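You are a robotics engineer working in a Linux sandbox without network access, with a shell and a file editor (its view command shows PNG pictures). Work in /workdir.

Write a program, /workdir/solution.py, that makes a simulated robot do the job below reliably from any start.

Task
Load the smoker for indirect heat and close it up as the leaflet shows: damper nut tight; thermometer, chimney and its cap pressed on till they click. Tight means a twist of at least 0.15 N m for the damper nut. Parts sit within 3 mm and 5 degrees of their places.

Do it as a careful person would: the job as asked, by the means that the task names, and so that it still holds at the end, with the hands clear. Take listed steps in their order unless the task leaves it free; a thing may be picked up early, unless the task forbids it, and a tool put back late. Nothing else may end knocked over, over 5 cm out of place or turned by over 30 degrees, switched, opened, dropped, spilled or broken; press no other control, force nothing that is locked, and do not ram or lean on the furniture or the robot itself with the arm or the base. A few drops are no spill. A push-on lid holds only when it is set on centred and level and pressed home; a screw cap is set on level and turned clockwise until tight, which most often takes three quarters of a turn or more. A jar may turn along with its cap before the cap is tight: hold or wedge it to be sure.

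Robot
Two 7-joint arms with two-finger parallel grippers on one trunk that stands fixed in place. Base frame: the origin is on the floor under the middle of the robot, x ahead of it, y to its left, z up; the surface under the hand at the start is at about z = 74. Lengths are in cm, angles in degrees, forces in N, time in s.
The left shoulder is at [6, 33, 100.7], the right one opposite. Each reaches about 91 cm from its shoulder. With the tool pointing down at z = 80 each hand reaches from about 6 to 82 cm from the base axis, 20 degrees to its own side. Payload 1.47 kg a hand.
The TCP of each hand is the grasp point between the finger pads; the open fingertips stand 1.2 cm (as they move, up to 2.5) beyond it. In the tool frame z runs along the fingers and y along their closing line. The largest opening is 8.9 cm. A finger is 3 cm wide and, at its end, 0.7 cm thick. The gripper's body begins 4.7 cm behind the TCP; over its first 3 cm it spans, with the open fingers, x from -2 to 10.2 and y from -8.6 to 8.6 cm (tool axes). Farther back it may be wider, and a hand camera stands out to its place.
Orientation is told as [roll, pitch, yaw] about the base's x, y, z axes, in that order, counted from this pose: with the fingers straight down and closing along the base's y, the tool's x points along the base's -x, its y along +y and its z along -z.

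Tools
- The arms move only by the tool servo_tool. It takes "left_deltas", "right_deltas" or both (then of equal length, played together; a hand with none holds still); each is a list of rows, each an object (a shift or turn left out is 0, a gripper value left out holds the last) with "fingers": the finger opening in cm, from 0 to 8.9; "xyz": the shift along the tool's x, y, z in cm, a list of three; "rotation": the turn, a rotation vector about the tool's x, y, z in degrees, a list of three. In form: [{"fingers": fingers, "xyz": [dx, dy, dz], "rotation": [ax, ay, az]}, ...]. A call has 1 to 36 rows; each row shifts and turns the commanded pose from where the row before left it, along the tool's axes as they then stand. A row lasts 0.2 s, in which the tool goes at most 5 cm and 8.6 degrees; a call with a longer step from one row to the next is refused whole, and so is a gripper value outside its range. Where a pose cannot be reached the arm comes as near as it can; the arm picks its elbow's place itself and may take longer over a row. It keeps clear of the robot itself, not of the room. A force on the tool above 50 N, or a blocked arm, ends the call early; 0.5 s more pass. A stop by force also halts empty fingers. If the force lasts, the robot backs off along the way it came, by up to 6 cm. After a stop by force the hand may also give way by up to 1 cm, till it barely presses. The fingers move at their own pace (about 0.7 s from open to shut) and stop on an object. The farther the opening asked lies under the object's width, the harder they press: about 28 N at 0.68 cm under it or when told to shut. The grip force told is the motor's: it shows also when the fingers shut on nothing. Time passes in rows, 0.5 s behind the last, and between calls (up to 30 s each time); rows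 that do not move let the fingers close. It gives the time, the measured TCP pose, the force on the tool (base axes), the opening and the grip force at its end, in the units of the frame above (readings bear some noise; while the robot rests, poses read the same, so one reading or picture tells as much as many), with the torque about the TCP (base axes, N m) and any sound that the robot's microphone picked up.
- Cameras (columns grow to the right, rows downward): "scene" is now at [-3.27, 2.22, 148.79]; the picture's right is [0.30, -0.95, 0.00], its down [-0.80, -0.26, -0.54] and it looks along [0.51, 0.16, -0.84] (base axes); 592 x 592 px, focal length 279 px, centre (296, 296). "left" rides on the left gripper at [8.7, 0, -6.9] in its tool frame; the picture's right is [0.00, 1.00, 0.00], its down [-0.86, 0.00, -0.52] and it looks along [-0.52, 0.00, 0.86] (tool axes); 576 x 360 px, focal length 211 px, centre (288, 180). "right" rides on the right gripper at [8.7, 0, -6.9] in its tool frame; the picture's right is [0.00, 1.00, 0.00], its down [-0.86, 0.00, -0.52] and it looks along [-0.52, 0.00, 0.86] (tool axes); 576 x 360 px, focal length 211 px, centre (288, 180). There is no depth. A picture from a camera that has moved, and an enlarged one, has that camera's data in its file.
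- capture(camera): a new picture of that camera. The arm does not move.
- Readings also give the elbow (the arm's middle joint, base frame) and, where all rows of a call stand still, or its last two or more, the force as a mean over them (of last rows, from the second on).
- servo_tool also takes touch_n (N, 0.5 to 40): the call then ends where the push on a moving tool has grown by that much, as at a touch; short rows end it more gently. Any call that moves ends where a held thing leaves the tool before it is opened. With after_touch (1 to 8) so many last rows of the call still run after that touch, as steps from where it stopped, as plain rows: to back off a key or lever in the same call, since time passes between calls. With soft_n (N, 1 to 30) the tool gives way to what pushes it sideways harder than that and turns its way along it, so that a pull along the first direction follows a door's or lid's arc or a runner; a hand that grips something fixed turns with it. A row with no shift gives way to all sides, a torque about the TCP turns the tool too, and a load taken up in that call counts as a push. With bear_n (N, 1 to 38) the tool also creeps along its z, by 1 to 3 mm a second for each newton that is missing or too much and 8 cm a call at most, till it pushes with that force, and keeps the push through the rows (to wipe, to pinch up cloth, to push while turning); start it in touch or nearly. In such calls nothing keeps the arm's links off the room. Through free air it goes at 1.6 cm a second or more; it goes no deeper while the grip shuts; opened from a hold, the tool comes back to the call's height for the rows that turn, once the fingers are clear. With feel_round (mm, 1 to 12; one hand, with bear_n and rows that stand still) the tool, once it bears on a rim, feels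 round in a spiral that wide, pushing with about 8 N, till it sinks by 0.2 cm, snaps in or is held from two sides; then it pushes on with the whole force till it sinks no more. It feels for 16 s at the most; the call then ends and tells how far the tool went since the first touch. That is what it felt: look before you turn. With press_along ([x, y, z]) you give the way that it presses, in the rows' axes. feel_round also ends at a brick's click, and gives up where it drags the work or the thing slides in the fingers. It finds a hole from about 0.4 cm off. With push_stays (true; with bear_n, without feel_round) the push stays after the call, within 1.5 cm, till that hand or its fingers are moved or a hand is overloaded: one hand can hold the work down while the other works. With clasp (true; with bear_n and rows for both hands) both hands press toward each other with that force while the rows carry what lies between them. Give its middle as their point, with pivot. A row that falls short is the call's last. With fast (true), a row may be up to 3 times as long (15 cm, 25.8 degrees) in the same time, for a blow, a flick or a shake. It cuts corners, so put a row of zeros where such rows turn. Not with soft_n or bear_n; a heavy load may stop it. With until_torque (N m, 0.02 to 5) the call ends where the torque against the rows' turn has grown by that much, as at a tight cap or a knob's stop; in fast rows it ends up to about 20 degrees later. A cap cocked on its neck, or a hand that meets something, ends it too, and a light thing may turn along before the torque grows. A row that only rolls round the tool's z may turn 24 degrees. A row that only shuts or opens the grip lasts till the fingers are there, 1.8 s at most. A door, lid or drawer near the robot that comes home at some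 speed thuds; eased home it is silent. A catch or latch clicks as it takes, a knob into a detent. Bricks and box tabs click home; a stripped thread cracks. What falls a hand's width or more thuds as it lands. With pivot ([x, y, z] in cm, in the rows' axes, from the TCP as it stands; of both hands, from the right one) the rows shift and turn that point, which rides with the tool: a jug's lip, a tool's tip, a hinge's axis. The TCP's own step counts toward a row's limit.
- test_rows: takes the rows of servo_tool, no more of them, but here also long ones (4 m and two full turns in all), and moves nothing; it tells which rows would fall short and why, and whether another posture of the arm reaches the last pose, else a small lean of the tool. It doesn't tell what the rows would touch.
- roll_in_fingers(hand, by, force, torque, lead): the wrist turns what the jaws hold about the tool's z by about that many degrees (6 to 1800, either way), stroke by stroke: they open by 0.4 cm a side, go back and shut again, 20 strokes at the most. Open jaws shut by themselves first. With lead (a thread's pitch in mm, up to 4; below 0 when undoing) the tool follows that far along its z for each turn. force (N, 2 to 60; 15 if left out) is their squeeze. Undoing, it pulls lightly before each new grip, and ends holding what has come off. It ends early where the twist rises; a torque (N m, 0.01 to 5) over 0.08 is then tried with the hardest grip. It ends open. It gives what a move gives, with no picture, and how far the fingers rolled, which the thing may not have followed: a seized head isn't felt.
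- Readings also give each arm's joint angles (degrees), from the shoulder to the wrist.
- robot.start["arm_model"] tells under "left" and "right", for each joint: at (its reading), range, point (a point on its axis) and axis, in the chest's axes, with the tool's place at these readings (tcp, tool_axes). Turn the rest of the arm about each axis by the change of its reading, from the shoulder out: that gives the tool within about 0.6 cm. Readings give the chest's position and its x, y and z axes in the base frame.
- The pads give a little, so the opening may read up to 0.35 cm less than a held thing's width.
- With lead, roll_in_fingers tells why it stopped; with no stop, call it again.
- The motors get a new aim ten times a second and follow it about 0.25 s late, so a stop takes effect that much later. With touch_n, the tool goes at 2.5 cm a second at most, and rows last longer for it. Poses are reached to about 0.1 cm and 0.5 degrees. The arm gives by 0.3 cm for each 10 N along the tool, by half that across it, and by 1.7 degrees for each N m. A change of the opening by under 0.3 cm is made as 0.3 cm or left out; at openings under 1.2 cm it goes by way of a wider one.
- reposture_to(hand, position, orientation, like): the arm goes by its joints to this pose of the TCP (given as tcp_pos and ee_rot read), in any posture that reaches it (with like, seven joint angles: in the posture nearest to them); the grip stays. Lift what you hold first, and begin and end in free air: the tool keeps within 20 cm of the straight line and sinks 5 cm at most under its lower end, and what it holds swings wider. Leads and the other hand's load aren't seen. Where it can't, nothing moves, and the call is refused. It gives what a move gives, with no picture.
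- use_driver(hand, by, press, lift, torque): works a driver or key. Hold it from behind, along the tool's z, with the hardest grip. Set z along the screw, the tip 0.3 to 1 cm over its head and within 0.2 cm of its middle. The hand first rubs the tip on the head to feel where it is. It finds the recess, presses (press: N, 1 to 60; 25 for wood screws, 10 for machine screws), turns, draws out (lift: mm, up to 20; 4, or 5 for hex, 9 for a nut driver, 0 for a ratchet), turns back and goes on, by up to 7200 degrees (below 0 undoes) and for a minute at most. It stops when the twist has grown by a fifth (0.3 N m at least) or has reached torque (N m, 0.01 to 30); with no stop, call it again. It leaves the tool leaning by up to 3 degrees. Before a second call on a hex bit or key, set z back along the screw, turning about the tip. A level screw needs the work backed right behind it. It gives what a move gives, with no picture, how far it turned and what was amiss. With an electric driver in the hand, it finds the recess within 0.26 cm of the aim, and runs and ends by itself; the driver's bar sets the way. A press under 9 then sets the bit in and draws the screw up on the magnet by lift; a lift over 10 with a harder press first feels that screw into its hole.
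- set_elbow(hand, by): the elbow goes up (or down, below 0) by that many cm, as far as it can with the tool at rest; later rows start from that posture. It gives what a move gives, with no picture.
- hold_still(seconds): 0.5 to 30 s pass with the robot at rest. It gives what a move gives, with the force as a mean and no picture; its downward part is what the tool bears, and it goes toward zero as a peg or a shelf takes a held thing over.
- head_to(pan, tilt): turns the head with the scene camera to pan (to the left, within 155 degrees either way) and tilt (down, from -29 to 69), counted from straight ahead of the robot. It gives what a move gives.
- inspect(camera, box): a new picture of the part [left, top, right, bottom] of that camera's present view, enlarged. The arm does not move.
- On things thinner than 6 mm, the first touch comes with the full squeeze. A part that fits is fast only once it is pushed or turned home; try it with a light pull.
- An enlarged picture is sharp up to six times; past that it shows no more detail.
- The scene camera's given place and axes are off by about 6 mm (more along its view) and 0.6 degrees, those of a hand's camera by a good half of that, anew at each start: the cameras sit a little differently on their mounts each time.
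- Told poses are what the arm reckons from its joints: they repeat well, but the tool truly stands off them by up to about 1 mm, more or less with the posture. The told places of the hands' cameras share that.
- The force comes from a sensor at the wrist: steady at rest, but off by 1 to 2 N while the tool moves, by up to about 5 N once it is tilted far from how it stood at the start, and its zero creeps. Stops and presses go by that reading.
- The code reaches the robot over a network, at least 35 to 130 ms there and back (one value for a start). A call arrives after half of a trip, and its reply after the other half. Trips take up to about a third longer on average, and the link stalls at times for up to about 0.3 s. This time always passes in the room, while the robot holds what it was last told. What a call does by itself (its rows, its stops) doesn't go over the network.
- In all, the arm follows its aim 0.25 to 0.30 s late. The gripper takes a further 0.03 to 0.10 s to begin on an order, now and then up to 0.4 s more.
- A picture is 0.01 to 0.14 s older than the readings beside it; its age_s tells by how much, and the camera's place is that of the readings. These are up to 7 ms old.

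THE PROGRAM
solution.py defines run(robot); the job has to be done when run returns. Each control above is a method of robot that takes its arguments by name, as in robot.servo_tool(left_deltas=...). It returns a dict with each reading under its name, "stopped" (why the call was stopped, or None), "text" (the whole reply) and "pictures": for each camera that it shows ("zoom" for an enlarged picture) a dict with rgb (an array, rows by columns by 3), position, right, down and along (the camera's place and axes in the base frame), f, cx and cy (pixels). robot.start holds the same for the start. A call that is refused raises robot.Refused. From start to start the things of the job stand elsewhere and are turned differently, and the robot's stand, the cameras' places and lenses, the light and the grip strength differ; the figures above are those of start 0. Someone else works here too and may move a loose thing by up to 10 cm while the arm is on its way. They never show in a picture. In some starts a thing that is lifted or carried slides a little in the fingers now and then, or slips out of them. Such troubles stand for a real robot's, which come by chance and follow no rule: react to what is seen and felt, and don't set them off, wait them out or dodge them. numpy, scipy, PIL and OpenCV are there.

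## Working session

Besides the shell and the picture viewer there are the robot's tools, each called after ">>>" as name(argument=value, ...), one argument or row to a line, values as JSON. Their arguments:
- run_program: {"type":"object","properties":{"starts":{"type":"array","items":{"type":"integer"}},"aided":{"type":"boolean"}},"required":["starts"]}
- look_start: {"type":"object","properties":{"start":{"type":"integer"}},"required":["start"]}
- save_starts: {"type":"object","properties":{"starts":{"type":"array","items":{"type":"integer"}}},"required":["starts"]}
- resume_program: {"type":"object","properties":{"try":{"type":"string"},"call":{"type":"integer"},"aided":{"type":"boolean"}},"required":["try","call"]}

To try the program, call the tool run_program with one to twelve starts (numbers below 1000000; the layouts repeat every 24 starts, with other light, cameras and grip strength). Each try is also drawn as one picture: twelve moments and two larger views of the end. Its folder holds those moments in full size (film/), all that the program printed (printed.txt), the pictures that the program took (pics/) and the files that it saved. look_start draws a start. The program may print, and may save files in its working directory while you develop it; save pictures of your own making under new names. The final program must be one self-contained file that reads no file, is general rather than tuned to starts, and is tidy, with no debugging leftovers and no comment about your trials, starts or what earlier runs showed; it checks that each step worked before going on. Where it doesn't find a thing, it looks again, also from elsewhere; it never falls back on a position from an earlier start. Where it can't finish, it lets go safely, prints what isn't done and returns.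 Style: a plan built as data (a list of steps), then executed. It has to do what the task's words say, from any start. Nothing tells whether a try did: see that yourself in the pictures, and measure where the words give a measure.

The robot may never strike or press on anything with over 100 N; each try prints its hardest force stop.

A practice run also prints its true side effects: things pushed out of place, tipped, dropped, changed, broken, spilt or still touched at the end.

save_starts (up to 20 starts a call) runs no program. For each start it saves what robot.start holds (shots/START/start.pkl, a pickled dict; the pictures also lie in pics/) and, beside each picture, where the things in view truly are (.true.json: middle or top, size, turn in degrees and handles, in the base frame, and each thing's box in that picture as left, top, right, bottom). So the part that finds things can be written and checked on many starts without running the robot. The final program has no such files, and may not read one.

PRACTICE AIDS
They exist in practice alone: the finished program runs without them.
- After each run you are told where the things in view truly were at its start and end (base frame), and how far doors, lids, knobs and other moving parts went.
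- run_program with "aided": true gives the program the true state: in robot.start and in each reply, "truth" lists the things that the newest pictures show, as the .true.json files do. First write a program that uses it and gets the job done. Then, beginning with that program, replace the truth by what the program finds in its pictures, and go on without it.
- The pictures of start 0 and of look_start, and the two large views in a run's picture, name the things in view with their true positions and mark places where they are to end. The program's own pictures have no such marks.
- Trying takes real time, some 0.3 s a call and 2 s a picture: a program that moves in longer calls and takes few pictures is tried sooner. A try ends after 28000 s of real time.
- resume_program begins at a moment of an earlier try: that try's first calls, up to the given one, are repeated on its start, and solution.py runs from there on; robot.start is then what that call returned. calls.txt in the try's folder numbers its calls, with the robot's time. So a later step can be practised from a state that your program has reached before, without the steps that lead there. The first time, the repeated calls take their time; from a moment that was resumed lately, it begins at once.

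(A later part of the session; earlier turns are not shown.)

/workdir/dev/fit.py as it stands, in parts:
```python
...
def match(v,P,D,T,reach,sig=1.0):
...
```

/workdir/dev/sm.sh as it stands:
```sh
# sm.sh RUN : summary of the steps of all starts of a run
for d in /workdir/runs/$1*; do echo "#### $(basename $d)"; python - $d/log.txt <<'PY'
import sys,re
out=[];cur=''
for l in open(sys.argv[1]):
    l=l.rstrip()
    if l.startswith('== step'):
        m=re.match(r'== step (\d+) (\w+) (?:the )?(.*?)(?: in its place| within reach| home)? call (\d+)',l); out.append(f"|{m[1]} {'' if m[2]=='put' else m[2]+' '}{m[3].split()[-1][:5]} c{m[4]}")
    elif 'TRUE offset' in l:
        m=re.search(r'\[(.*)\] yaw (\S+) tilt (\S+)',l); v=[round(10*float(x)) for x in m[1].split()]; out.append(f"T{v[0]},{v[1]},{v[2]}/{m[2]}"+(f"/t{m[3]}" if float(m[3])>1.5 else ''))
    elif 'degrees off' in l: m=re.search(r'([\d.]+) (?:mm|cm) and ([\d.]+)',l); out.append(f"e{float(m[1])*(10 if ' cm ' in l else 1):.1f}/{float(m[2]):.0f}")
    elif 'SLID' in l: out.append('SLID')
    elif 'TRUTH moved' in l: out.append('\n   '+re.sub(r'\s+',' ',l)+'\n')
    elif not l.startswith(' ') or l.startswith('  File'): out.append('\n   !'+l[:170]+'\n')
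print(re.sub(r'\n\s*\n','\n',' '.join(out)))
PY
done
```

```bash
cd /workdir; sh dev/sm.sh 023 | grep -v "Not done" | cut -c1-1500
```

```text
#### 023_start0
|0 find parts c0 |1 baske c33 e0.9/0 T-1,1,0/0 |2 briqu c72 e2.1/1 T3,1,0/0 
    TRUTH moved charcoal briquette [55.7 22.6 78.7] -> [55.6 23. 78.7] tilt 0 call 106
    TRUTH moved charcoal basket [50.6 20.2 79.9] -> [50.5 20.6 79.9] tilt 0 call 108
    TRUTH moved charcoal briquette [55.6 23. 78.7] -> [55.5 23.6 78.7] tilt 0 call 108
 e7.4/1 T-3,0,0/0 
    TRUTH moved charcoal briquette [55.5 23.6 78.7] -> [55.8 23.4 78.8] tilt 4 call 123
 e6.7/4 T-1,2,0/2 
    TRUTH moved charcoal briquette [55.8 23.4 78.8] -> [56.1 23.6 78.7] tilt 0 call 140
 e2.9/0 T-3,3,0/-1 |3 briqu c149 e3.5/1 T2,3,0/-1 
    TRUTH moved charcoal briquette [46. 22.9 78.7] -> [45.1 22.9 78.7] tilt 0 call 189
    TRUTH moved charcoal briquette [56.1 23.6 78.7] -> [55.7 23.6 78.7] tilt 0 call 190
 e5.0/2 T1,-2,0/0 
    TRUTH moved charcoal briquette [45.1 22.9 78.7] -> [45.1 23.4 78.7] tilt 0 call 204
 e8.4/1 T-3,-2,0/3 
    TRUTH moved charcoal briquette [45.1 23.4 78.7] -> [45.1 23.8 78.7] tilt 0 call 222
 e5.6/1 T-3,-2,0/-3 
   !put the briquette in its place: the briquette is off its place
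 |3 briqu c233 
   !put the briquette in its place: there is no way to grip the briquette
 |3 briqu c239 
   !put the briquette in its place: there is no way to grip the briquette
 |3 briqu c281 
   !put the briquette in its place: there is no way to grip the briquette
   !END calls 289 t 452.1 real 584

#### 023_start29
|0 find parts c0 |1 baske c32 e0.9/0 T-1,0,0/0 |2 briqu c69 e0.2/0 T-1,0,0/0 |3 briqu c101 e1.2/0 T0,1,0/0 |4 briqu c132 e2.4/1 T0,3,0/0 
    TRUTH moved charcoal briquette [50.8 22.8 78.7] -> [50.5 23. 78.7] tilt 0 call 171
 e1.3/0 T-2,0,0/0 |5 briqu c179 e1.4/1 T-2,1,0/-1 |6 briqu c210 e0.3/2 T-1,1,0/2 |7 briqu c240 e0.7/0 T0,0,0/0 |8 stick c272 
   !put the hickory stick in its place: the hickory stick left the fingers
 |8 stick c295 SLID SLID e0.8/0 T0,-1,0/0 |9 stick c328 e1.1/1 T-1,0,0/1 |10 pan c351 e1.1/0 T-2,1,0/0 |11 baffl c388 SLID SLID 
   !put the heat baffle in its place: the heat baffle does not go down
 |11 baffl c497 e1.8/0 T-2,-1,0/0 |12 cup c549 e1.5/0 |13 grate c584 e0.2/0 T-1,1,0/0 |14 brisk c619 e1.6/0 T-2,1,0/0 |15 bring dampe c648 |16 bring nut c648 |17 bring therm c648 |18 bring pipe c648 |19 bring cap c648 |20 lid c648 e1.8/0 T-1,1,0/0 |21 dampe c686 e4.3/0 T0,-1,0/0 
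   !put the vent damper in its place: the vent damper is off its place
 |21 dampe c733 e1.7/0 T-1,0,0/0 |22 nut c776 e2.9/0 |23 tighten nut c823 |24 therm c835 e4.3/0 
   !put the thermometer in its place: the thermometer is off its place
 |24 therm c881 e6.1/13 
   !put the thermometer in its place: the thermometer is off its place
 |24 therm c930 e0.8/0 |25 press therm c1008 |26 pipe c1017 SLID e0.8/0 |27 press pipe c1082 |28 cap c1092 e0.5/0 |29 press cap c1131 
   !press the chimney cap home: the chimney cap did not click
 |29 press cap c1145 
   !press the chimney cap home: the chimney cap did not click
 |29 press cap c1156 
   !press the chimney cap home: the chimney cap did not click
 |29 press cap c1204 
   !press the chimney cap home: the chimney cap did not click
   !END calls 1219 t 2005.7 real 3210

#### 023_start31
|0 find parts c0 |1 baske c32 e0.3/0 T0,0,0/-1 |2 briqu c62 e0.8/1 T-1,1,0/1 |3 briqu c94 e2.6/0 T3,0,0/0 
    TRUTH moved charcoal briquette [53. 3.9 78.7] -> [52.3 3.8 78.7] tilt 0 call 131
 e4.6/2 T-4,1,0/0 
    TRUTH moved charcoal briquette [52.3 3.8 78.7] -> [52.7 3.8 78.7] tilt 1 call 146
 e0.8/0 T1,0,0/1 |4 briqu c155 e1.1/2 T1,-1,0/2 |5 briqu c187 e0.3/0 T2,0,0/1 |6 briqu c224 e0.1/1 T1,0,0/0 |7 briqu c255 e0.5/0 T3,1,0/1 |8 stick c289 e1.0/0 T1,-1,0/1 |9 stick c318 e1.3/1 T1,2,0/0 |10 pan c341 e1.6/0 T1,-2,0/0 |11 baffl c376 e0.4/0 T-1,-1,0/0 |12 cup c406 
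    TRUTH moved smoker firebox [63.3 11.8 80.1] -> [60.6 11.1 80.1] tilt 0 call 424
    TRUTH moved charcoal basket [54.1 9.3 79.9] -> [51.4 8.8 79.9] tilt 0 call 424
    TRUTH moved charcoal briquette [55.3 14.8 78.7] -> [52.8 14.3 78.7] tilt 0 call 424
    TRUTH moved charcoal briquette [52.7 3.8 78.7] -> [55.2 4.7 78.7] tilt 0 call 424
    TRUTH moved charcoal briquette [51.5 8.6 78.7] -> [50. 3.3 78.7] tilt 0 call 424
    TRUTH moved charcoal briquette [56.6 10. 78.7] -> [54. 9.5 78.7] tilt 0 call 424
    TRUTH moved charcoal briquette [50.1 13.6 78.7] -> [48.9 8.2 78.7] tilt 0 call 424
    TRUTH moved charcoal briquette [57.9 5.2 78.7] -> [47.6 13.2 78.7] tilt 0 call 424
    TRUTH moved hickory stick [51.5 8.6 81.3] -> [48.9 8.2 81.3] tilt 0 call 424
    TRUTH moved hickory stick [56.5 10.1 81.3] -> [54. 9.5 81.3] tilt 0 call 424
    TRUTH moved heat baffle [61. 11.1 80.1] -> [58.4 10.5 80.1] tilt 0 call 424
    TRUTH moved drip pan [68.1 12.9 79. ] -> [65.7 12.2 79. ] tilt 0 call 424
   !put the grease cup in its place: the right arm did not get there: it fell short
 |12 cup c426 e0.6/0 |13 grate c477 e1.3/0 T0,1,0/-1 |14 brisk c516 e0.4/0 T-1,0,0/0 |15 bring dampe c548 |16 bring nut c548 |17 bring therm c548 |18 bring pipe c548 |19 bring cap c548 |20 lid c548 e0.5/0 T-2,-1,0/0 |21 dampe c579 SLID e0.9/0 T1,0,0/1 |22 nut c621 e0.3/0 |23 tighten nut c653 |24 therm c671 e0.9/0 |25 press therm c712 |26 pipe c720 e0.4/0 |27 press pipe c791 |28 cap c802 e0.9/0 |29 press cap c839 
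   !END calls 851 t 1504.2 real 2160

#### 023_start35
|0 find parts c0 |1 baske c105 e0.5/0 T-2,0,0/0 |2 briqu c137 e3.5/0 T-3,3,0/0 e3.6/2 T-3,1,0/-2 e4.4/0 T-3,3,0/0 e4.6/0 T-3,2,0/-1 
   !put the briquette in its place: the briquette is off its place
 |2 briqu c215 
   !put the briquette in its place: there is no way to grip the briquette
 |2 briqu c221 
   !put the briquette in its place: there is no way to grip the briquette
 |2 briqu c263 
   !put the briquette in its place: there is no way to grip the briquette
   !END calls 272 t 410.8 real 564
```

```bash
cd /workdir; cat > dev/part.sh <<'E'
# part.sh RUN FROMCALL TOCALL [width]: compact log between two calls
awk -v a=$2 -v b=$3 '{ if (match($0,/^   c[0-9]+ /)) c=substr($0,5,RLENGTH-5)+0; if (c>=a && c<=b) print }' /workdir/runs/$1/log.txt | sed -E 's/ [TJ]\[[^]]*\]//g; s/ e1[0-9][0-9] / /; s/ +/ /g; s/row ([0-9]+) \((left|right) hand\)/row \1/' | cut -c1-${4:-190}
E
sh dev/part.sh 023_start0 93 146
```

```text
 c93 163s l 4 p[55.66,22.03,84.79] r[-26.2,-0.2,179.9] F[0.2,0.4,-0.5] w4.79 g0.1 
 c94 164s l 4 p[55.63,22.03,90.75] r[-26.2,-0.2,179.9] F[0.1,0.6,-0.4] w4.79 g0.0 
 refit v34 briquette s0.88 n1 at[55.79 22.55 78.7 ] yaw -88.9 tilt 0.0 d[ 0.06 -0.28 0. ] | truth d[ 0.09 -0.05 0. ] yaw -90.0 tilt 0
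 c97 168s l 10 p[55.09,22.53,90.9] r[0.0,16.4,179.9] F[0.0,0.3,-0.3] w8.87 g0.0 
 c100 172s l 15 p[56.64,17.69,89.95] r[0.1,-10.7,100.1] F[0.0,0.3,-0.1] w8.87 g0.1 
 refit v34,35,36 briquette s0.65 n3 at[55.77 22.64 78.7 ] yaw -89.7 tilt 0.0 d[-0.02 0.09 0. ] | truth d[0.07 0.04 0. ] yaw -90.0 tilt 0
 refit v34,35,36 briquette s0.67 n6 at[55.77 22.64 78.7 ] yaw -89.7 tilt 0.0 d[0. 0. 0.] | truth d[0.07 0.04 0. ] yaw -90.0 tilt 0
briquette: 0.21 cm and 0.6 degrees off its place
 TRUE offset briquette [ 0.32 0.07 -0. ] yaw 0 tilt 0
 c103 178s l 17 p[55.77,22.07,88.46] r[-15.9,-0.2,-179.9] F[0.1,0.4,-0.3] w2.48 g0.1 
 c104 179s l 4 p[55.79,21.94,84.33] r[-16.1,0.2,-179.4] F[0.1,0.1,0.2] w2.48 g0.1 
 c105 182s l 15 {'touch_n': 2.5} p[55.83,21.96,82.78] r[-16.1,0.2,-179.4] F[0.0,0.3,-0.2] w2.48 g0.1 row 11: TOUCH 
 TRUTH moved charcoal briquette [55.7 22.6 78.7] -> [55.6 23. 78.7] tilt 0 call 106
 c106 183s l 3 {'bear_n': 3} p[55.77,21.92,82.48] r[-16.1,0.2,-179.4] F[-0.3,-0.3,1.1] w2.48 g0.6 
 c107 185s l 4 {'bear_n': 3} p[55.76,22.12,82.32] r[-16.0,0.3,-179.9] F[-0.4,-1.1,2.6] w2.48 g0.1 
 TRUTH moved charcoal basket [50.6 20.2 79.9] -> [50.5 20.6 79.9] tilt 0 call 108
 TRUTH moved charcoal briquette [55.6 23. 78.7] -> [55.5 23.6 78.7] tilt 0 call 108
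 c108 186s l 3 {'bear_n': 3} p[55.61,22.21,82.14] r[-16.4,0.1,179.6] F[-0.3,-0.2,1.1] w2.48 g0.0 
 c109 187s l 3 p[55.67,22.26,83.3] r[-16.4,0.1,179.6] F[-0.1,0.2,-0.4] w2.48 g0.1 
 c110 189s l 4 p[55.65,22.29,88.34] r[-16.2,-0.2,179.6] F[0.1,0.1,-0.3] w2.48 g0.0 
 refit v37 briquette s0.44 n1 at[55.56 22.84 78.7 ] yaw -88.8 tilt 0.0 d[-0.1 0.02 0. ] | truth d[ 0.06 -0.76 0. ] yaw -89.0 tilt 0
 c113 193s l 9 p[54.79,22.86,90.84] r[0.0,16.4,-179.8] F[-0.1,0.2,-0.5] w8.87 g0.0 
 c116 197s l 15 p[56.43,17.98,89.94] r[0.3,-10.6,99.8] F[0.0,0.4,-0.2] w8.87 g0.0 
 refit v37,38,39 briquette s0.70 n3 at[55.56 23.55 78.7 ] yaw -89.2 tilt 0.0 d[0. 0.71 0. ] | truth d[ 0.06 -0.05 0. ] yaw -89.0 tilt 0
 refit v37,38,39 briquette s0.71 n6 at[55.56 23.55 78.7 ] yaw -89.2 tilt 0.0 d[0. 0. 0.] | truth d[ 0.06 -0.05 0. ] yaw -89.0 tilt 0
briquette: 0.74 cm and 1.1 degrees off its place
 TRUE offset briquette [-0.29 0.02 -0. ] yaw 0 tilt 0
 c119 200s l 9 p[54.9,23.16,88.53] r[-16.3,-10.4,90.9] F[0.1,0.4,-0.2] w2.45 g0.1 
 c120 202s l 4 p[54.88,23.08,84.28] r[-15.8,-9.9,90.8] F[0.1,0.3,-0.5] w2.45 g0.1 
 c121 204s l 15 {'touch_n': 2.5} p[54.85,23.12,83.04] r[-15.8,-9.9,90.7] F[-0.2,0.4,-0.2] w2.45 g0.4 row 8: TOUCH 
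 c122 205s l 3 {'bear_n': 3} p[54.94,23.11,82.96] r[-15.9,-9.8,90.7] F[-1.5,0.9,4.4] w2.48 g0.5 
 TRUTH moved charcoal briquette [55.5 23.6 78.7] -> [55.8 23.4 78.8] tilt 4 call 123
 c123 208s l 9 {'bear_n': 3} p[54.82,22.4,82.52] r[-15.7,-9.9,89.6] F[-1.3,0.9,1.4] w2.48 g0.3 
 c124 209s l 3 {'bear_n': 3} p[54.95,22.3,82.41] r[-15.7,-9.9,89.6] F[-1.4,0.5,2.0] w2.48 g0.9 
 c125 210s l 3 p[54.97,22.32,83.52] r[-15.8,-9.9,89.7] F[-0.1,0.3,-0.7] w2.45 g0.0 
 c126 212s l 4 p[54.95,22.32,88.6] r[-15.8,-9.9,89.7] F[-0.1,0.5,-0.3] w2.45 g0.0 
 refit v40 briquette s0.74 n1 at[55.99 23.4 78.7 ] yaw -87.5 tilt 0.0 d[0.33 0.58 0. ] | truth d[-0.01 0. 0. ] yaw -87.0 tilt 0
 c129 215s l 8 p[55.59,20.92,90.64] r[-0.1,1.1,80.0] F[-0.1,0.4,-0.1] w8.87 g0.0 
 c132 220s l 20 p[55.26,23.22,90.9] r[0.0,16.2,-160.1] F[0.1,0.5,-0.5] w8.87 g0.0 
 refit v40,41,42 briquette s0.68 n3 at[55.98 23.41 78.7 ] yaw -86.5 tilt 0.0 d[-0. 0.01 0. ] | truth d[-0.02 0.01 0. ] yaw -87.0 tilt 0
 refit v40,41,42 briquette s0.71 n6 at[55.98 23.41 78.7 ] yaw -86.5 tilt 0.0 d[0. 0. 0.] | truth d[-0.02 0.01 0. ] yaw -87.0 tilt 0
briquette: 0.67 cm and 3.8 degrees off its place
 TRUE offset briquette [-0.09 0.22 -0. ] yaw 2 tilt 0
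 c135 224s l 10 p[55.34,22.3,88.29] r[-24.0,20.2,-176.6] F[0.1,0.3,-0.5] w2.45 g0.1 
 c136 226s l 4 p[55.19,22.34,83.99] r[-24.1,20.0,-176.5] F[-0.2,0.4,-0.4] w2.45 g0.0 
 c137 227s l 2 p[55.27,22.34,84.1] r[-24.0,20.0,-176.5] F[0.0,0.5,-0.4] w2.45 g0.1 
 c138 229s l 15 {'touch_n': 2.5} p[55.23,22.29,83.18] r[-24.0,20.0,-176.5] F[-0.3,0.3,-0.2] w2.45 g0.2 row 7: TOUCH 
 c139 230s l 3 {'bear_n': 3} p[55.27,22.24,83.07] r[-23.9,20.1,-176.5] F[-0.5,-0.7,2.7] w2.45 g0.0 
 TRUTH moved charcoal briquette [55.8 23.4 78.8] -> [56.1 23.6 78.7] tilt 0 call 140
 c140 233s l 9 {'bear_n': 3} p[54.72,21.73,82.31] r[-24.1,20.0,-179.9] F[0.1,-0.2,1.3] w2.45 g0.0 
 c141 234s l 3 p[54.72,21.78,83.37] r[-24.1,20.0,-179.9] F[0.2,0.2,-0.4] w2.45 g0.0 
 c142 235s l 4 p[54.75,21.8,88.4] r[-24.1,20.0,-179.9] F[0.3,0.4,-0.3] w2.45 g0.1 
 refit v43 briquette s0.52 n1 at[55.71 22.41 78.7 ] yaw -90.5 tilt 0.0 d[ 0.05 -0.41 0. ] | truth d[-0.39 -1.19 0. ] yaw -90.0 tilt 0
 c145 239s l 9 p[55.04,22.43,90.89] r[0.1,16.0,-179.9] F[0.2,0.3,-0.3] w8.84 g0.1 
```

```bash
cd /workdir; sh dev/part.sh 023_start35 155 196
```

```text
 c156 251s l 2 {'touch_n': 3} p[55.51,12.09,82.61] r[-26.3,0.4,179.8] F[-0.2,0.6,-0.4] w4.37 g21.3 
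 c157 252s l 2 p[55.51,12.08,82.61] r[-26.3,0.4,179.7] F[-0.2,0.7,0.0] w4.92 g0.0 
 c158 254s l 4 p[55.52,12.07,84.6] r[-26.2,0.3,179.7] F[-0.4,0.6,-0.7] w4.92 g0.0 
 c159 255s l 4 p[55.51,12.07,90.59] r[-26.2,0.3,179.7] F[-0.3,0.3,-0.6] w4.92 g0.0 
 refit v64 briquette s0.80 n1 at[55.78 13.2 78.7 ] yaw -89.3 tilt 0.0 d[ 0.24 0.26 -0. ] | truth d[-0.02 -0. 0. ] yaw -90.0 tilt 0
 c162 258s l 10 p[55.11,13.22,90.89] r[0.2,16.2,-179.6] F[-0.1,0.1,-0.3] w8.88 g0.0 
 c165 262s l 15 p[56.6,8.39,89.87] r[0.2,-11.0,99.9] F[0.1,0.7,-0.1] w8.88 g0.1 
 refit v64,65,66 briquette s0.66 n3 at[55.76 13.21 78.7 ] yaw -89.5 tilt 0.0 d[-0.01 0.02 -0. ] | truth d[-0.04 0.01 0. ] yaw -90.0 tilt 0
 refit v64,65,66 briquette s0.66 n6 at[55.76 13.21 78.7 ] yaw -89.5 tilt 0.0 d[0. 0. 0.] | truth d[-0.04 0.01 0. ] yaw -90.0 tilt 0
briquette: 0.35 cm and 0.5 degrees off its place
 TRUE offset briquette [-0.28 0.27 -0. ] yaw 0 tilt 0
 c168 267s l 18 p[55.35,12.18,88.39] r[-23.9,10.0,-179.6] F[-0.1,0.3,-0.4] w2.48 g0.0 
 c169 269s l 4 p[55.39,12.21,84.13] r[-23.9,10.0,-179.6] F[-0.3,0.3,0.0] w2.48 g0.0 
 c170 271s l 14 {'touch_n': 2.5} p[55.41,12.16,83.03] r[-23.8,10.0,-179.6] F[-0.3,0.4,-0.3] w2.48 g0.1 row 7: TOUCH 
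 c171 272s l 3 {'bear_n': 3} p[55.46,12.03,82.89] r[-24.0,10.0,-179.3] F[-0.1,-0.9,2.5] w2.48 g0.0 
 c172 274s l 5 {'bear_n': 3} p[55.12,11.95,82.75] r[-23.7,10.2,179.8] F[-0.1,-0.4,1.6] w2.48 g0.3 
 c173 275s l 3 {'bear_n': 3} p[55.11,11.88,82.64] r[-23.7,10.2,179.8] F[0.1,-0.3,1.8] w2.48 g0.1 
 c174 276s l 3 p[55.11,11.9,83.79] r[-23.7,10.2,179.7] F[-0.1,0.1,-0.4] w2.48 g0.1 
 c175 277s l 4 p[55.17,11.82,88.81] r[-23.8,10.0,179.7] F[-0.2,0.4,-0.4] w2.48 g0.1 
 refit v67 briquette s0.78 n1 at[55.69 13.26 78.7 ] yaw -90.7 tilt 0.0 d[0.13 0.32 0. ] | truth d[ 0.09 -0.04 0. ] yaw -92.0 tilt 0
 c178 281s l 9 p[54.95,13.28,90.9] r[-0.1,16.1,-179.8] F[0.0,0.1,-0.3] w8.88 g0.0 
 c181 284s l 15 p[56.57,8.48,89.88] r[-0.1,-10.6,100.1] F[-0.3,0.5,-0.4] w8.88 g0.0 
 refit v67,68,69 briquette s0.70 n3 at[55.63 13.29 78.7 ] yaw -91.7 tilt 0.0 d[-0.06 0.03 0. ] | truth d[ 0.03 -0.01 0. ] yaw -92.0 tilt 0
 refit v67,68,69 briquette s0.71 n6 at[55.63 13.29 78.7 ] yaw -91.7 tilt 0.0 d[0. 0. 0.] | truth d[ 0.03 -0.01 0. ] yaw -92.0 tilt 0
briquette: 0.36 cm and 1.7 degrees off its place
 TRUE offset briquette [-0.28 0.07 -0. ] yaw -2 tilt 0
 c184 292s l 29 p[54.94,12.84,88.49] r[16.0,10.2,-91.8] F[-0.4,0.2,-0.3] w2.52 g0.1 
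 c185 293s l 4 p[54.93,12.89,84.3] r[16.0,10.2,-91.9] F[-0.2,0.2,-0.1] w2.52 g0.1 
 c186 296s l 15 {'touch_n': 2.5} p[54.93,13.0,82.93] r[16.0,9.8,-91.8] F[-0.5,-0.1,-0.3] w2.52 g0.1 row 10: TOUCH 
 c187 297s l 3 {'bear_n': 3} p[54.94,12.92,82.78] r[16.0,9.7,-91.9] F[-1.4,-0.1,2.2] w2.55 g0.4 
 c188 298s l 5 {'bear_n': 3} p[54.81,12.6,82.57] r[15.8,10.0,-90.0] F[-1.2,0.3,1.4] w2.55 g0.6 
 c189 300s l 3 p[54.83,12.59,83.65] r[15.8,10.0,-90.0] F[-0.1,-0.1,-0.4] w2.52 g0.1 
 c190 301s l 4 p[54.86,12.62,88.71] r[15.8,10.0,-90.0] F[0.0,0.3,-0.8] w2.52 g0.1 
 refit v70 briquette s0.67 n1 at[55.81 12.81 78.7 ] yaw -89.4 tilt 0.0 d[ 0.25 -0.13 0. ] | truth d[-0.09 -0.39 0. ] yaw -90.0 tilt 0
 c193 304s l 8 p[55.68,12.13,90.88] r[0.0,16.2,-100.0] F[-0.3,0.3,-0.4] w8.88 g0.1 
 c196 309s l 22 p[57.05,10.67,90.7] r[-0.3,1.2,120.2] F[-0.1,0.3,-0.3] w8.88 g0.0 
 refit v70,71,72 briquette s0.75 n3 at[55.83 13.28 78.7 ] yaw -89.8 tilt 0.0 d[ 0.02 0.47 -0. ] | truth d[-0.07 0.08 0. ] yaw -90.0 tilt 0
 refit v70,71,72 briquette s0.76 n6 at[55.83 13.28 78.7 ] yaw -89.8 tilt 0.0 d[0. 0. 0.] | truth d[-0.07 0.08 0. ] yaw -90.0 tilt 0
briquette: 0.44 cm and 0.2 degrees off its place
 TRUE offset briquette [-0.28 0.27 -0. ] yaw 0 tilt 0
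```

```bash
cd /workdir; sh dev/part.sh 023_start29 676 735 | grep -v "^ c[0-9]* [0-9]*s . 36 "
```

```text
 c676 971s l 12 {'touch_n': 3} p[50.65,13.04,96.1] r[0.0,0.0,180.0] F[-0.4,0.0,-5.3] w1.8 g27.8 row 12: TOUCH 
 c677 972s l 2 p[50.61,13.0,96.11] r[0.4,-0.1,180.0] F[-0.5,0.0,0.1] w2.35 g0.1 
 c678 974s l 4 p[50.62,13.0,98.09] r[0.5,-0.1,180.0] F[-0.4,-0.2,0.4] w2.35 g0.1 
 c679 975s l 4 p[50.58,12.99,104.12] r[0.4,-0.1,180.0] F[-0.4,0.2,0.0] w2.32 g0.1 
 refit v189 lid s0.89 n1 at[50.68 13.1 90.65] yaw -89.9 tilt 0.0 d[ 0.08 0.06 -0. ] | truth d[ 0.08 0.1 -0.05] yaw -90.0 tilt 0
 c682 979s l 11 p[53.17,13.1,114.66] r[-0.1,16.1,179.9] F[-0.3,0.0,-0.1] w8.87 g0.1 
 c685 983s l 15 p[52.93,25.98,110.97] r[0.1,-10.9,-100.2] F[-0.3,0.2,-0.1] w8.87 g0.0 
 refit v189,190,191 lid s0.78 n3 at[50.67 13.11 90.65] yaw -89.8 tilt 0.0 d[-0.01 0.01 -0. ] | truth d[ 0.07 0.11 -0.05] yaw -90.0 tilt 0
 refit v189,190,191 lid s0.80 n6 at[50.67 13.11 90.65] yaw -89.8 tilt 0.0 d[0. 0. 0.] | truth d[ 0.07 0.11 -0.05] yaw -90.0 tilt 0
lid: 0.18 cm and 0.2 degrees off its place
 TRUE offset lid [-0.06 0.1 0. ] yaw 0 tilt 0
== step 21 put the vent damper in its place call 686 t 983.1 real 1278
 c688 988s l 15 p[68.29,24.61,91.48] r[-0.2,-10.8,-59.8] F[-0.1,0.3,0.1] w8.87 g0.1 
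 c691 992s l 15 p[70.44,13.15,93.98] r[0.0,31.6,-140.0] F[0.0,-0.2,0.2] w8.87 g0.0 
 c694 998s l 25 p[68.31,6.83,91.53] r[0.0,-10.8,59.8] F[-0.5,-0.4,0.3] w8.87 g0.0 
 freely v[192, 193, 194] 1.6s vent damper [73.37 15.68 74.23] yaw 21 tilt 1 sup 0.63 | truth d[-0.03 0.08 -0.17] yaw 111.0 tilt 0
 choose 0.4s vent damper [73.37 15.68 74.23] yaw 21 tilt 1 sup 0.63 left cost 8.02 open 6.9 drop 0.00 tilts 19/20/0 tip[ 0.21 -0.77 0.85] to [50.65 20.61 91.7 ]
 c703 1039s l 32 p[73.34,15.39,79.39] r[-0.1,-19.4,-54.1] F[-0.2,-0.2,0.2] w6.87 g0.0 
 refit v195 vent damper s0.71 n4 at[73.36 15.66 74.23] yaw 21.2 tilt 0.6 d[-0.01 -0.01 0. ] | truth d[-0.04 0.06 -0.17] yaw 111.0 tilt 0
 c705 1041s l 2 p[73.42,15.63,79.37] r[-0.1,-19.4,-54.1] F[-0.5,0.0,-0.1] w6.87 g0.0 
 c706 1041s l 1 {'touch_n': 4} p[73.41,15.64,79.29] r[-0.1,-19.4,-54.1] F[-0.4,-0.1,0.1] w6.87 g0.1 
 refit v196 vent damper s0.71 n5 at[73.35 15.65 74.23] yaw 21.1 tilt 0.6 d[-0. -0.01 0. ] | truth d[-0.05 0.05 -0.17] yaw 111.0 tilt 0
 c708 1044s l 7 {'touch_n': 4} p[73.32,15.64,76.86] r[-0.1,-19.4,-53.6] F[-0.3,0.4,0.0] w6.87 g0.1 
 c709 1045s l 2 p[73.31,15.63,76.87] r[-0.1,-19.4,-53.6] F[-0.3,0.4,-0.1] w5.05 g16.8 
 c711 1047s l 3 p[73.28,15.61,77.87] r[-0.1,-19.4,-53.6] F[-0.4,0.4,-1.0] w5.05 g16.3 
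 c712 1048s l 2 p[73.33,15.64,79.33] r[-0.1,-19.4,-53.6] F[-0.3,0.2,-0.3] w5.05 g16.6 
 load v198 vent damper at[0.87 0. 2.5 ] s0.84 | true[0.75 0.03 2.32] tilt 0 (est 1)
 c716 1061s l 23 p[50.58,20.52,99.7] r[0.1,-19.8,-74.7] F[-0.1,0.1,-0.6] w5.05 g16.6 
 load v199 vent damper at[0.87 0. 2.5 ] s0.75 | true[0.81 0.02 2.34] tilt 0 (est 0)
 c718 1063s l 2 p[50.65,20.65,99.7] r[0.1,-19.8,-74.7] F[-0.3,0.0,-0.8] w5.05 g17.0 
 c719 1064s l 6 {'touch_n': 3} p[50.66,20.62,97.57] r[0.1,-19.7,-74.7] F[-0.4,0.1,-0.7] w5.05 g16.7 
 load v200 vent damper at[0.87 0. 2.5 ] s0.84 | true[0.79 0.07 2.32] tilt 0 (est 0)
 c721 1067s l 20 {'touch_n': 3} p[50.67,20.61,96.58] r[0.1,-20.2,-75.2] F[-0.7,-0.2,-0.3] w5.05 g16.9 row 8: TOUCH 
 c722 1086s l 5 {'bear_n': 6,'feel_round': 4} p[50.27,20.49,94.3] r[0.3,-20.9,-75.4] F[1.7,-0.1,4.6] w4.99 g17.2 ['the left tool went since the first touch: [-0.4,-0.1,-0.27]']
 c723 1087s l 1 {'touch_n': 3} p[50.25,20.51,94.3] r[0.4,-20.9,-75.3] F[2.7,0.3,0.4] w4.99 g17.4 row 1: TOUCH 
 c724 1088s l 2 p[50.19,20.41,94.34] r[-0.1,-20.9,-75.2] F[-0.3,0.6,-0.1] w5.57 g0.1 
 c725 1090s l 4 p[50.17,20.39,96.32] r[-0.1,-20.9,-75.2] F[-0.4,0.2,-0.3] w5.57 g0.0 
 c726 1091s l 4 p[50.17,20.38,102.29] r[-0.1,-20.9,-75.2] F[-0.1,0.3,-0.4] w5.57 g0.1 
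 refit v201 vent damper s0.72 n1 at[50.23 20.56 92.1 ] yaw -90.3 tilt 0.0 d[-0.05 0.12 -0. ] | truth d[-0.07 0.16 -0. ] yaw 90.0 tilt 0
 c729 1095s l 9 p[49.82,23.04,104.11] r[0.0,1.2,-80.0] F[-0.4,0.1,-0.1] w8.87 g0.1 
 c732 1098s l 14 p[54.87,22.18,103.26] r[-0.1,-11.0,-159.8] F[-0.3,0.5,-0.4] w8.87 g0.1 
 refit v201,202,203 vent damper s0.64 n3 at[50.28 20.54 92.1 ] yaw -90.1 tilt 0.0 d[ 0.05 -0.02 -0. ] | truth d[-0.02 0.14 -0. ] yaw 90.0 tilt 0
 refit v201,202,203 vent damper s0.74 n6 at[50.27 20.46 91.96] yaw -90.2 tilt 0.1 d[-0.01 -0.08 -0.14] | truth d[-0.03 0.06 -0.14] yaw 90.0 tilt 0
vent damper: 0.43 cm and 0.4 degrees off its place
 TRUE offset vent damper [ 0. -0.1 -0. ] yaw 0 tilt 0
put the vent damper in its place: the vent damper is off its place
== step 21 put the vent damper in its place call 733 t 1098.4 real 1461
 c735 1102s l 8 p[55.77,17.46,110.1] r[0.2,1.4,-140.4] F[-0.4,0.0,-0.3] w8.87 g0.0 
```

```bash
cd /workdir; sh dev/part.sh 023_start29 796 935 | grep -v "^ c[0-9]* [0-9]*s . [0-9]* p" | cut -c1-170
```

```text
 load v222 damper nut at[-0.08 0. 2.51] s0.65 
 load v223 damper nut at[-0.08 0. 2.51] s0.52 
 c806 1203s r 9 {'touch_n': 3} p[50.21,20.16,97.77] r[0.1,14.8,-134.6] F[1.1,0.5,-0.1] w2.55 g16.9 
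 load v224 damper nut at[-0.08 0. 2.51] s0.51 
 c808 1206s r 12 {'touch_n': 3} p[50.25,20.2,97.02] r[-0.4,15.0,-134.7] F[0.9,0.4,0.6] w2.55 g17.0 row 8: TOUCH 
 c809 1210s r 5 {'bear_n': 6,'feel_round': 4} p[50.22,20.25,96.33] r[0.0,15.5,-134.6] F[1.1,0.8,0.9] w2.52 g15.6 row 5: it sank and bears again,or is held from two sides;
 c810 1212s r 3 {'touch_n': 3} p[50.21,20.25,96.33] r[0.1,15.5,-134.6] F[1.3,0.7,0.7] w2.52 g15.7 row 3: TOUCH 
 refit v225 damper nut s0.59 n1 at[50.37 20.47 93.75] yaw -89.9 tilt 0.0 d[-0.26 -0.21 0. ]
 c820 1229s r reposture_to {'position': [25.88,-51.98,109.98],'orientation': [-0.1,0.3,-100.0],'like': [10,-50,-30,127,-23,97,-95]} p[25.89,-51.98,109.96] r[-0.2,0.1,-99.
 refit v225,226,227 damper nut s0.57 n3 at[50.4 20.46 93.75] yaw -89.9 tilt 0.0 d[ 0.03 -0.01 -0. ]
 refit v225,226,227 damper nut s0.58 n6 at[50.4 20.46 93.75] yaw -89.9 tilt 0.0 d[0. 0. 0.]
damper nut: 0.29 cm and 0.0 degrees off its place
== step 23 tighten the damper nut call 823 t 1235.0 real 1655
 c827 1242s l 5 {'touch_n': 4} p[50.42,20.47,96.32] r[-0.1,0.0,119.8] F[-0.4,0.0,-0.2] w3.77 g0.0 
 c829 1246s l 10 {'bear_n': 4} p[50.42,20.48,96.2] r[-0.1,0.1,29.9] F[-2.1,-0.1,3.1] w2.61 g19.4 
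 c830 1306s l roll_in_fingers {'by': 1080,'force': 15,'torque': 0.22,'lead': 1} p[50.4,20.44,95.96] r[0.1,-0.3,9.7] F[-0.4,0.0,-0.4] w3.89 g0.0 ['fingers rolled: 920.0','
 c831 1366s l roll_in_fingers {'by': 1080,'force': 15,'torque': 0.22,'lead': 1} p[50.46,20.57,95.91] r[-0.6,-0.2,9.3] F[-0.2,0.3,-0.4] w3.89 g0.1 ['fingers rolled: 900.0'
 c832 1400s l roll_in_fingers {'by': 1080,'force': 15,'torque': 0.22,'lead': 1} p[50.49,20.58,95.84] r[0.1,1.0,144.8] F[-0.2,-0.1,-0.2] w3.97 g0.0 the twist at the wrist 
== step 24 put the thermometer in its place call 835 t 1404.2 real 2047
 freely v[228, 229, 230] 3.0s thermometer [67.04 -6. 75.39] yaw -2 tilt 3 sup 0.61 
 choose 0.3s thermometer [67.04 -6. 75.39] yaw -2 tilt 3 sup 0.61 right cost 0.62 open 6.1 drop 0.00 tilts 3/0/0 tip[0. 0. 1.8] to [46.5 6.47 92.5 ]
 refit v231 thermometer s0.58 n4 at[67.04 -6. 75.39] yaw 3.9 tilt 2.7 d[-0. -0. 0.]
 c853 1446s r 12 {'touch_n': 4} p[67.12,-6.09,80.47] r[2.0,-1.7,103.1] F[0.3,-0.2,-0.3] w6.03 g0.0 
 refit v232 thermometer s0.59 n5 at[67.03 -6. 75.39] yaw 5.7 tilt 2.7 d[-0.01 -0. 0. ]
 c855 1449s r 7 {'touch_n': 4} p[67.12,-6.09,77.96] r[2.1,-1.7,103.0] F[0.3,0.1,-0.5] w6.03 g0.0 
 load v234 thermometer at[-0. 0. 2.64] s0.76 
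 load v235 thermometer at[-0. 0. 2.64] s0.75 
 c864 1461s r 8 {'touch_n': 3} p[46.56,6.53,98.6] r[-0.2,0.0,105.0] F[0.4,-0.1,-0.7] w4.32 g25.5 
 load v236 thermometer at[-0. 0. 2.64] s0.73 
 c869 1467s r 14 {'touch_n': 3} p[46.48,6.43,97.75] r[-0.2,0.0,105.0] F[0.3,0.0,0.0] w4.32 g25.5 row 8: TOUCH 
 c870 1473s r 5 {'bear_n': 6,'feel_round': 4} p[46.1,6.68,96.56] r[0.2,0.0,105.1] F[0.1,0.4,1.1] w4.32 g25.0 row 5: it sank and bears again,or is held from two sides; the
 c871 1474s r 2 {'touch_n': 3} p[46.1,6.68,96.56] r[0.2,0.0,105.1] F[0.4,0.3,0.1] w4.32 g24.6 row 2: TOUCH 
 refit v237 thermometer s0.64 n1 at[46.09 6.68 94.05] yaw -89.9 tilt 0.0 d[0. 0. 0.]
 refit v237,238,239 thermometer s0.66 n3 at[46.09 6.6 94.05] yaw -89.9 tilt 0.0 d[-0. -0.08 -0. ]
 refit v237,238,239 thermometer s0.65 n6 at[46.09 6.6 94.05] yaw -89.9 tilt 0.0 d[0. 0. 0.]
thermometer: 0.43 cm and 0.0 degrees off its place
put the thermometer in its place: the thermometer is off its place
== step 24 put the thermometer in its place call 881 t 1486.5 real 2202
 refit v240,241 lid s0.73 n6 at[50.68 13.09 90.65] yaw -89.9 tilt 0.0 d[-0. 0.01 -0. ] | truth d[ 0.18 -0.01 -0.05] yaw -90.0 tilt 0
 c896 1510s r reposture_to {'position': [25.96,-52.02,109.91],'orientation': [-0.1,0.3,-100.0],'like': [10,-50,-30,127,-23,97,-95]} p[25.99,-52.03,109.9] r[-0.3,0.1,-99.9
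 freely v[242, 243, 244] 2.5s thermometer [46.32 6.67 93.93] yaw 38 tilt 5 sup 0.63 
 choose 0.3s thermometer [46.32 6.67 93.93] yaw 38 tilt 5 sup 0.63 left cost 0.04 open 6.1 drop 0.00 tilts 5/0/0 tip[0. 0. 1.8] to [46.49 6.48 92.5 ]
 refit v245 thermometer s0.67 n4 at[46.32 6.67 93.93] yaw 40.5 tilt 4.6 d[ 0. 0. -0.]
 c905 1526s l 12 {'touch_n': 4} p[46.1,6.48,99.06] r[-4.1,1.1,143.2] F[-0.3,0.0,-0.5] w6.09 g0.0 
 refit v246 thermometer s0.62 n5 at[46.33 6.67 93.93] yaw 36.9 tilt 4.6 d[ 0.01 0. -0. ]
 c907 1528s l 7 {'touch_n': 4} p[46.22,6.58,96.6] r[-4.8,1.0,143.2] F[-0.3,0.5,0.0] w6.09 g0.1 
 load v248 thermometer at[-0.01 0. 2.68] s0.80 
 load v249 thermometer at[-0.01 0. 2.68] s0.73 
 c916 1536s l 8 {'touch_n': 3} p[46.48,6.47,98.59] r[-0.2,-0.1,150.2] F[-0.4,0.1,-0.6] w4.32 g24.2 
 load v250 thermometer at[-0.01 0. 2.68] s0.81 
 c918 1539s l 14 {'touch_n': 3} p[46.49,6.49,97.77] r[0.2,0.2,150.2] F[-0.6,0.5,0.5] w4.32 g24.3 row 8: TOUCH 
 c919 1544s l 5 {'bear_n': 6,'feel_round': 4} p[46.51,6.82,97.21] r[0.4,0.3,150.3] F[-0.3,-0.4,0.1] w4.32 g23.8 row 5: it sank and bears again,or is held from two sides; 
 c920 1545s l 5 {'touch_n': 3} p[46.51,6.82,97.21] r[0.4,0.3,150.2] F[-0.2,0.0,-0.2] w4.32 g24.7 row 3: TOUCH 
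 refit v251 thermometer s0.60 n1 at[46.5 6.8 94.05] yaw -89.9 tilt 0.0 d[0. 0. 0.]
 refit v251,252,253 thermometer s0.47 n3 at[46.22 6.8 94.05] yaw -89.9 tilt 0.0 d[-0.29 -0. 0. ]
 refit v251,252,253 thermometer s0.66 n6 at[46.37 6.98 94.39] yaw -89.9 tilt 13.4 d[0.15 0.18 0.34]
thermometer: 0.61 cm and 13.4 degrees off its place
put the thermometer in its place: the thermometer is off its place
== step 24 put the thermometer in its place call 930 t 1556.4 real 2337
```

```bash
cd /workdir; sh dev/part.sh 023_start29 1076 1090 230; echo; sh dev/part.sh 023_start29 1116 1156 230; echo; sh dev/part.sh 023_start31 826 851 230
```

```text
 c1076 1775s l 7 {'touch_n': 3} p[54.57,5.64,98.71] r[0.1,44.4,89.9] F[-0.1,0.3,-0.8] w3.8 g23.1 
 load v299 chimney pipe at[-0.72 0.03 2.47] s0.85 
 c1078 1779s l 16 {'touch_n': 3} p[54.49,5.52,96.57] r[0.1,44.4,89.9] F[-0.7,0.0,0.3] w3.8 g22.7 row 16: TOUCH 
 c1079 1780s l 2 p[54.5,5.52,96.56] r[0.8,44.5,90.3] F[-0.5,0.1,-0.3] w4.32 g0.1 
 c1080 1782s l 4 p[54.53,5.59,98.59] r[0.8,44.5,90.4] F[-0.7,0.2,-0.2] w4.32 g0.1 
 c1081 1783s l 4 p[54.53,5.65,104.61] r[0.8,44.5,90.4] F[-0.4,0.6,-0.4] w4.32 g0.1 
 refit v300 chimney pipe s0.72 n1 at[54.46 4.31 94.35] yaw -90.1 tilt 0.0 d[0. 0. 0.]
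chimney pipe: 0.08 cm and 0.0 degrees off its place
== step 27 press the chimney pipe home call 1082 t 1783.2 real 2769
 c1084 1788s l 12 p[54.42,4.35,105.44] r[-0.5,0.3,90.0] F[0.1,0.4,-0.2] w2.52 g0.1 
 c1085 1789s l 4 p[54.41,4.24,101.37] r[0.1,0.0,90.0] F[0.0,0.3,-0.3] w2.52 g0.1 
 c1086 1790s l 2 p[54.48,4.33,101.38] r[0.1,0.0,90.0] F[-0.4,0.1,-0.5] w2.52 g0.0 
 c1087 1793s l 15 {'touch_n': 2.5} p[54.49,4.32,99.64] r[0.1,0.0,89.5] F[-0.5,0.2,0.7] w2.52 g0.1 row 11: TOUCH 
 c1088 1795s l 5 {'bear_n': 16} p[54.54,4.32,99.6] r[-0.1,0.3,89.5] F[-2.4,0.3,15.5] w2.55 g1.4 
 c1089 1796s l 5 {'bear_n': 26} p[54.56,4.33,99.47] r[0.0,0.3,89.5] F[-6.0,2.5,25.9] w2.64 g3.5 ['heard: snap']
 c1090 1798s l 3 p[54.57,4.31,99.51] r[0.1,-0.1,89.4] F[-0.6,0.3,0.1] w2.49 g0.0 row 3: the held thing left the tool; the commanded pose is now the measured one 

 c1117 1847s r 3 p[73.89,-19.52,78.53] r[-0.1,14.9,-153.7] F[1.5,0.0,-0.5] w4.76 g24.1 
 c1118 1849s r 3 p[73.85,-19.58,81.56] r[-0.1,15.0,-153.7] F[1.5,0.0,-0.6] w4.76 g24.0 
 load v307 chimney cap at[-0.15 -0. 1.84] s0.70 
 c1121 1855s r 26 p[54.18,4.31,104.67] r[0.0,15.1,-150.0] F[1.4,0.3,-0.2] w4.76 g24.3 
 load v308 chimney cap at[-0.15 -0. 1.84] s0.84 
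 c1123 1856s r 2 p[54.21,4.19,104.68] r[0.0,15.1,-150.1] F[1.3,0.3,-0.2] w4.76 g24.0 
 c1124 1859s r 9 {'touch_n': 3} p[54.12,4.32,101.29] r[0.0,15.1,-150.1] F[1.4,0.3,-0.6] w4.76 g24.2 
 load v309 chimney cap at[-0.15 -0. 1.84] s0.89 
 c1126 1860s r 2 p[54.17,4.2,101.32] r[0.0,15.1,-150.1] F[1.4,0.3,-0.4] w4.76 g24.0 
 c1127 1864s r 13 {'touch_n': 3} p[54.16,4.18,99.62] r[0.0,15.1,-150.1] F[1.3,0.1,0.2] w4.76 g24.4 row 13: TOUCH 
 c1128 1865s r 2 p[54.16,4.18,99.62] r[0.0,15.1,-150.1] F[1.3,0.2,-0.1] w5.31 g0.1 
 c1129 1866s r 4 p[54.15,4.12,101.62] r[0.0,15.1,-150.1] F[1.3,0.2,-0.2] w5.31 g0.0 
 c1130 1868s r 4 p[54.2,4.2,107.57] r[0.0,15.1,-150.1] F[1.4,0.1,-0.4] w5.31 g0.1 
 refit v310 chimney cap s0.86 n1 at[54.45 4.35 97.84] yaw -90.1 tilt 0.0 d[0. 0. 0.]
chimney cap: 0.05 cm and 0.0 degrees off its place
== step 29 press the chimney cap home call 1131 t 1867.8 real 2914
 c1133 1875s r 29 p[25.94,-52.0,110.37] r[-0.3,-0.3,-100.0] F[0.5,0.0,-0.3] w5.31 g0.0 
 c1134 1877s r reposture_to {'position': [25.94,-52.0,110.37],'orientation': [-0.3,-0.3,-100.0],'like': [10,-50,-30,127,-23,97,-95]} p[25.95,-51.96,110.39] r[-0.2,-0.4,-99.9] F[0.4,-0.5,0.3] w5.31 g0.1 
 c1136 1884s l 29 p[54.49,4.41,108.04] r[-0.2,0.0,104.7] F[-0.1,0.6,-0.4] w0.0 g22.8 
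 c1137 1885s l 4 p[54.4,4.32,103.9] r[0.3,0.0,105.2] F[0.0,0.7,-0.3] w0.0 g22.5 
 c1138 1888s l 14 {'touch_n': 2.5} p[54.51,4.31,102.14] r[0.3,0.0,105.2] F[-0.7,0.8,0.7] w0.0 g23.1 row 12: TOUCH 
 c1139 1890s l 5 {'bear_n': 16} p[54.54,4.31,102.13] r[-0.3,0.4,104.7] F[-5.2,1.9,15.8] w0.0 g22.3 
 c1140 1892s l 5 {'bear_n': 26} p[54.54,4.31,102.12] r[-0.6,0.6,104.7] F[-7.1,2.7,27.0] w0.0 g22.4 
 c1141 1893s l 5 {'bear_n': 36} p[54.55,4.3,102.11] r[-0.7,0.8,104.7] F[-10.8,3.7,36.4] w0.0 g21.4 
 c1142 1894s l 3 p[54.58,4.31,102.13] r[-0.3,0.5,104.7] F[-4.0,1.9,17.3] w0.0 g22.2 
 c1143 1896s l 3 p[54.47,4.28,102.2] r[0.0,0.1,104.7] F[-0.1,0.8,-0.7] w0.0 g22.6 
 c1144 1897s l 3 p[54.47,4.25,103.43] r[0.0,0.2,104.7] F[-0.2,0.6,-0.3] w0.0 g22.4 
 c1145 1898s l 4 p[54.44,4.26,108.49] r[-0.1,0.2,104.7] F[-0.4,0.6,0.1] w0.0 g22.3 
press the chimney cap home: the chimney cap did not click
== step 29 press the chimney cap home call 1145 t 1898.5 real 2978
 c1147 1900s l 4 p[54.52,4.32,108.05] r[0.0,-0.4,105.2] F[0.0,0.5,-0.3] w0.0 g22.5 
 c1148 1902s l 4 p[54.42,4.39,103.94] r[0.0,0.1,104.7] F[-0.3,0.9,-0.2] w0.0 g22.5 
 c1149 1905s l 15 {'touch_n': 2.5} p[54.46,4.3,102.13] r[0.0,0.1,104.7] F[-0.3,0.6,0.5] w0.0 g22.9 row 11: TOUCH 
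 c1150 1907s l 5 {'bear_n': 16} p[54.48,4.31,102.11] r[-0.2,0.6,104.6] F[-4.4,0.9,16.1] w0.0 g21.9 
 c1151 1908s l 5 {'bear_n': 26} p[54.48,4.32,102.11] r[-0.4,0.8,104.6] F[-5.1,1.3,25.5] w0.0 g22.3 
 c1152 1910s l 5 {'bear_n': 36} p[54.5,4.32,102.1] r[-0.5,1.1,104.6] F[-9.5,2.4,36.6] w0.0 g22.6 
 c1153 1911s l 3 p[54.53,4.31,102.12] r[-0.2,0.5,104.9] F[-3.3,0.9,17.7] w0.0 g21.9 
 c1154 1912s l 3 p[54.44,4.3,102.21] r[0.2,-0.1,105.1] F[-0.3,0.5,-0.1] w0.0 g22.4 
 c1155 1914s l 3 p[54.4,4.31,103.52] r[0.2,-0.1,105.1] F[0.0,0.8,0.1] w0.0 g22.6 
 c1156 1915s l 4 p[54.43,4.3,108.47] r[0.2,-0.1,105.1] F[-0.3,0.7,-0.2] w0.0 g22.9 
press the chimney cap home: the chimney cap did not click
== step 29 press the chimney cap home call 1156 t 1915.3 real 3024

 c826 1456s r 3 p[73.63,-6.52,78.42] r[-0.6,-32.1,9.7] F[0.1,0.9,0.3] w4.76 g25.0 
 c827 1458s r 3 p[73.67,-6.52,81.48] r[-0.6,-32.1,9.7] F[-0.2,0.5,-0.1] w4.76 g24.9 
 load v216 chimney cap at[0.3 0. 2.09] s0.60 
 c830 1463s r 22 p[64.92,16.18,104.81] r[0.1,-30.2,13.5] F[0.0,0.5,0.1] w4.76 g24.8 
 load v217 chimney cap at[0.3 0. 2.09] s0.61 
 c832 1464s r 2 p[65.05,16.16,104.83] r[0.1,-30.2,13.4] F[0.1,0.7,-0.1] w4.76 g24.6 
 c833 1466s r 9 {'touch_n': 3} p[65.01,16.21,101.46] r[0.1,-30.2,13.4] F[-0.1,0.6,0.3] w4.76 g24.9 
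 load v218 chimney cap at[0.3 0. 2.09] s0.58 
 c835 1470s r 13 {'touch_n': 3} p[65.1,16.26,99.71] r[0.0,-29.8,13.5] F[0.9,0.2,1.5] w4.76 g24.5 row 13: TOUCH 
 c836 1471s r 2 p[65.02,16.32,99.72] r[0.0,-29.8,13.5] F[-0.1,0.5,0.6] w5.32 g0.1 
 c837 1473s r 4 p[64.97,16.31,101.75] r[0.0,-29.8,13.5] F[-0.1,0.5,0.2] w5.32 g0.0 
 c838 1474s r 3 p[65.05,16.26,104.67] r[0.0,-29.8,13.5] F[0.2,0.7,0.6] w5.32 g0.0 
 refit v219 chimney cap s0.75 n1 at[65.71 16.37 97.84] yaw 13.4 tilt 0.0 d[-0.15 -0.07 0. ]
chimney cap: 0.09 cm and 0.0 degrees off its place
== step 29 press the chimney cap home call 839 t 1473.9 real 2108
 c841 1482s r 35 p[26.2,-52.06,110.26] r[0.0,0.0,-100.0] F[0.0,0.9,0.6] w5.32 g0.0 
 c843 1489s l 28 p[65.4,16.6,108.01] r[0.2,9.7,133.4] F[0.9,-0.2,-0.3] w0.0 g22.8 
 c844 1490s l 4 p[65.42,16.72,103.88] r[-0.3,9.9,133.3] F[0.8,-0.2,-0.3] w0.0 g23.1 
 c845 1493s l 15 {'touch_n': 2.5} p[65.48,16.68,102.19] r[0.0,10.3,133.4] F[0.8,0.2,0.3] w0.0 g21.9 row 12: TOUCH 
 c846 1495s l 5 {'bear_n': 16} p[65.48,16.7,102.06] r[-0.5,11.0,133.3] F[-2.9,1.0,15.2] w0.0 g21.9 ['heard: snap']
 c847 1496s l 3 p[65.48,16.76,102.07] r[0.0,10.4,133.4] F[0.6,-0.6,2.0] w0.0 g22.2 
 c848 1497s l 3 p[65.45,16.74,103.14] r[0.0,10.4,133.4] F[0.6,-0.1,-0.6] w0.0 g22.3 
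 c849 1498s l 4 p[65.46,16.71,108.19] r[0.0,10.4,133.4] F[0.6,0.1,-0.3] w0.0 g22.8 
 c851 1504s l 25 p[26.01,52.02,110.04] r[0.2,0.2,100.0] F[0.7,-0.5,-0.6] w0.0 g23.2 
END calls 851 t 1504.2 real 2160
```

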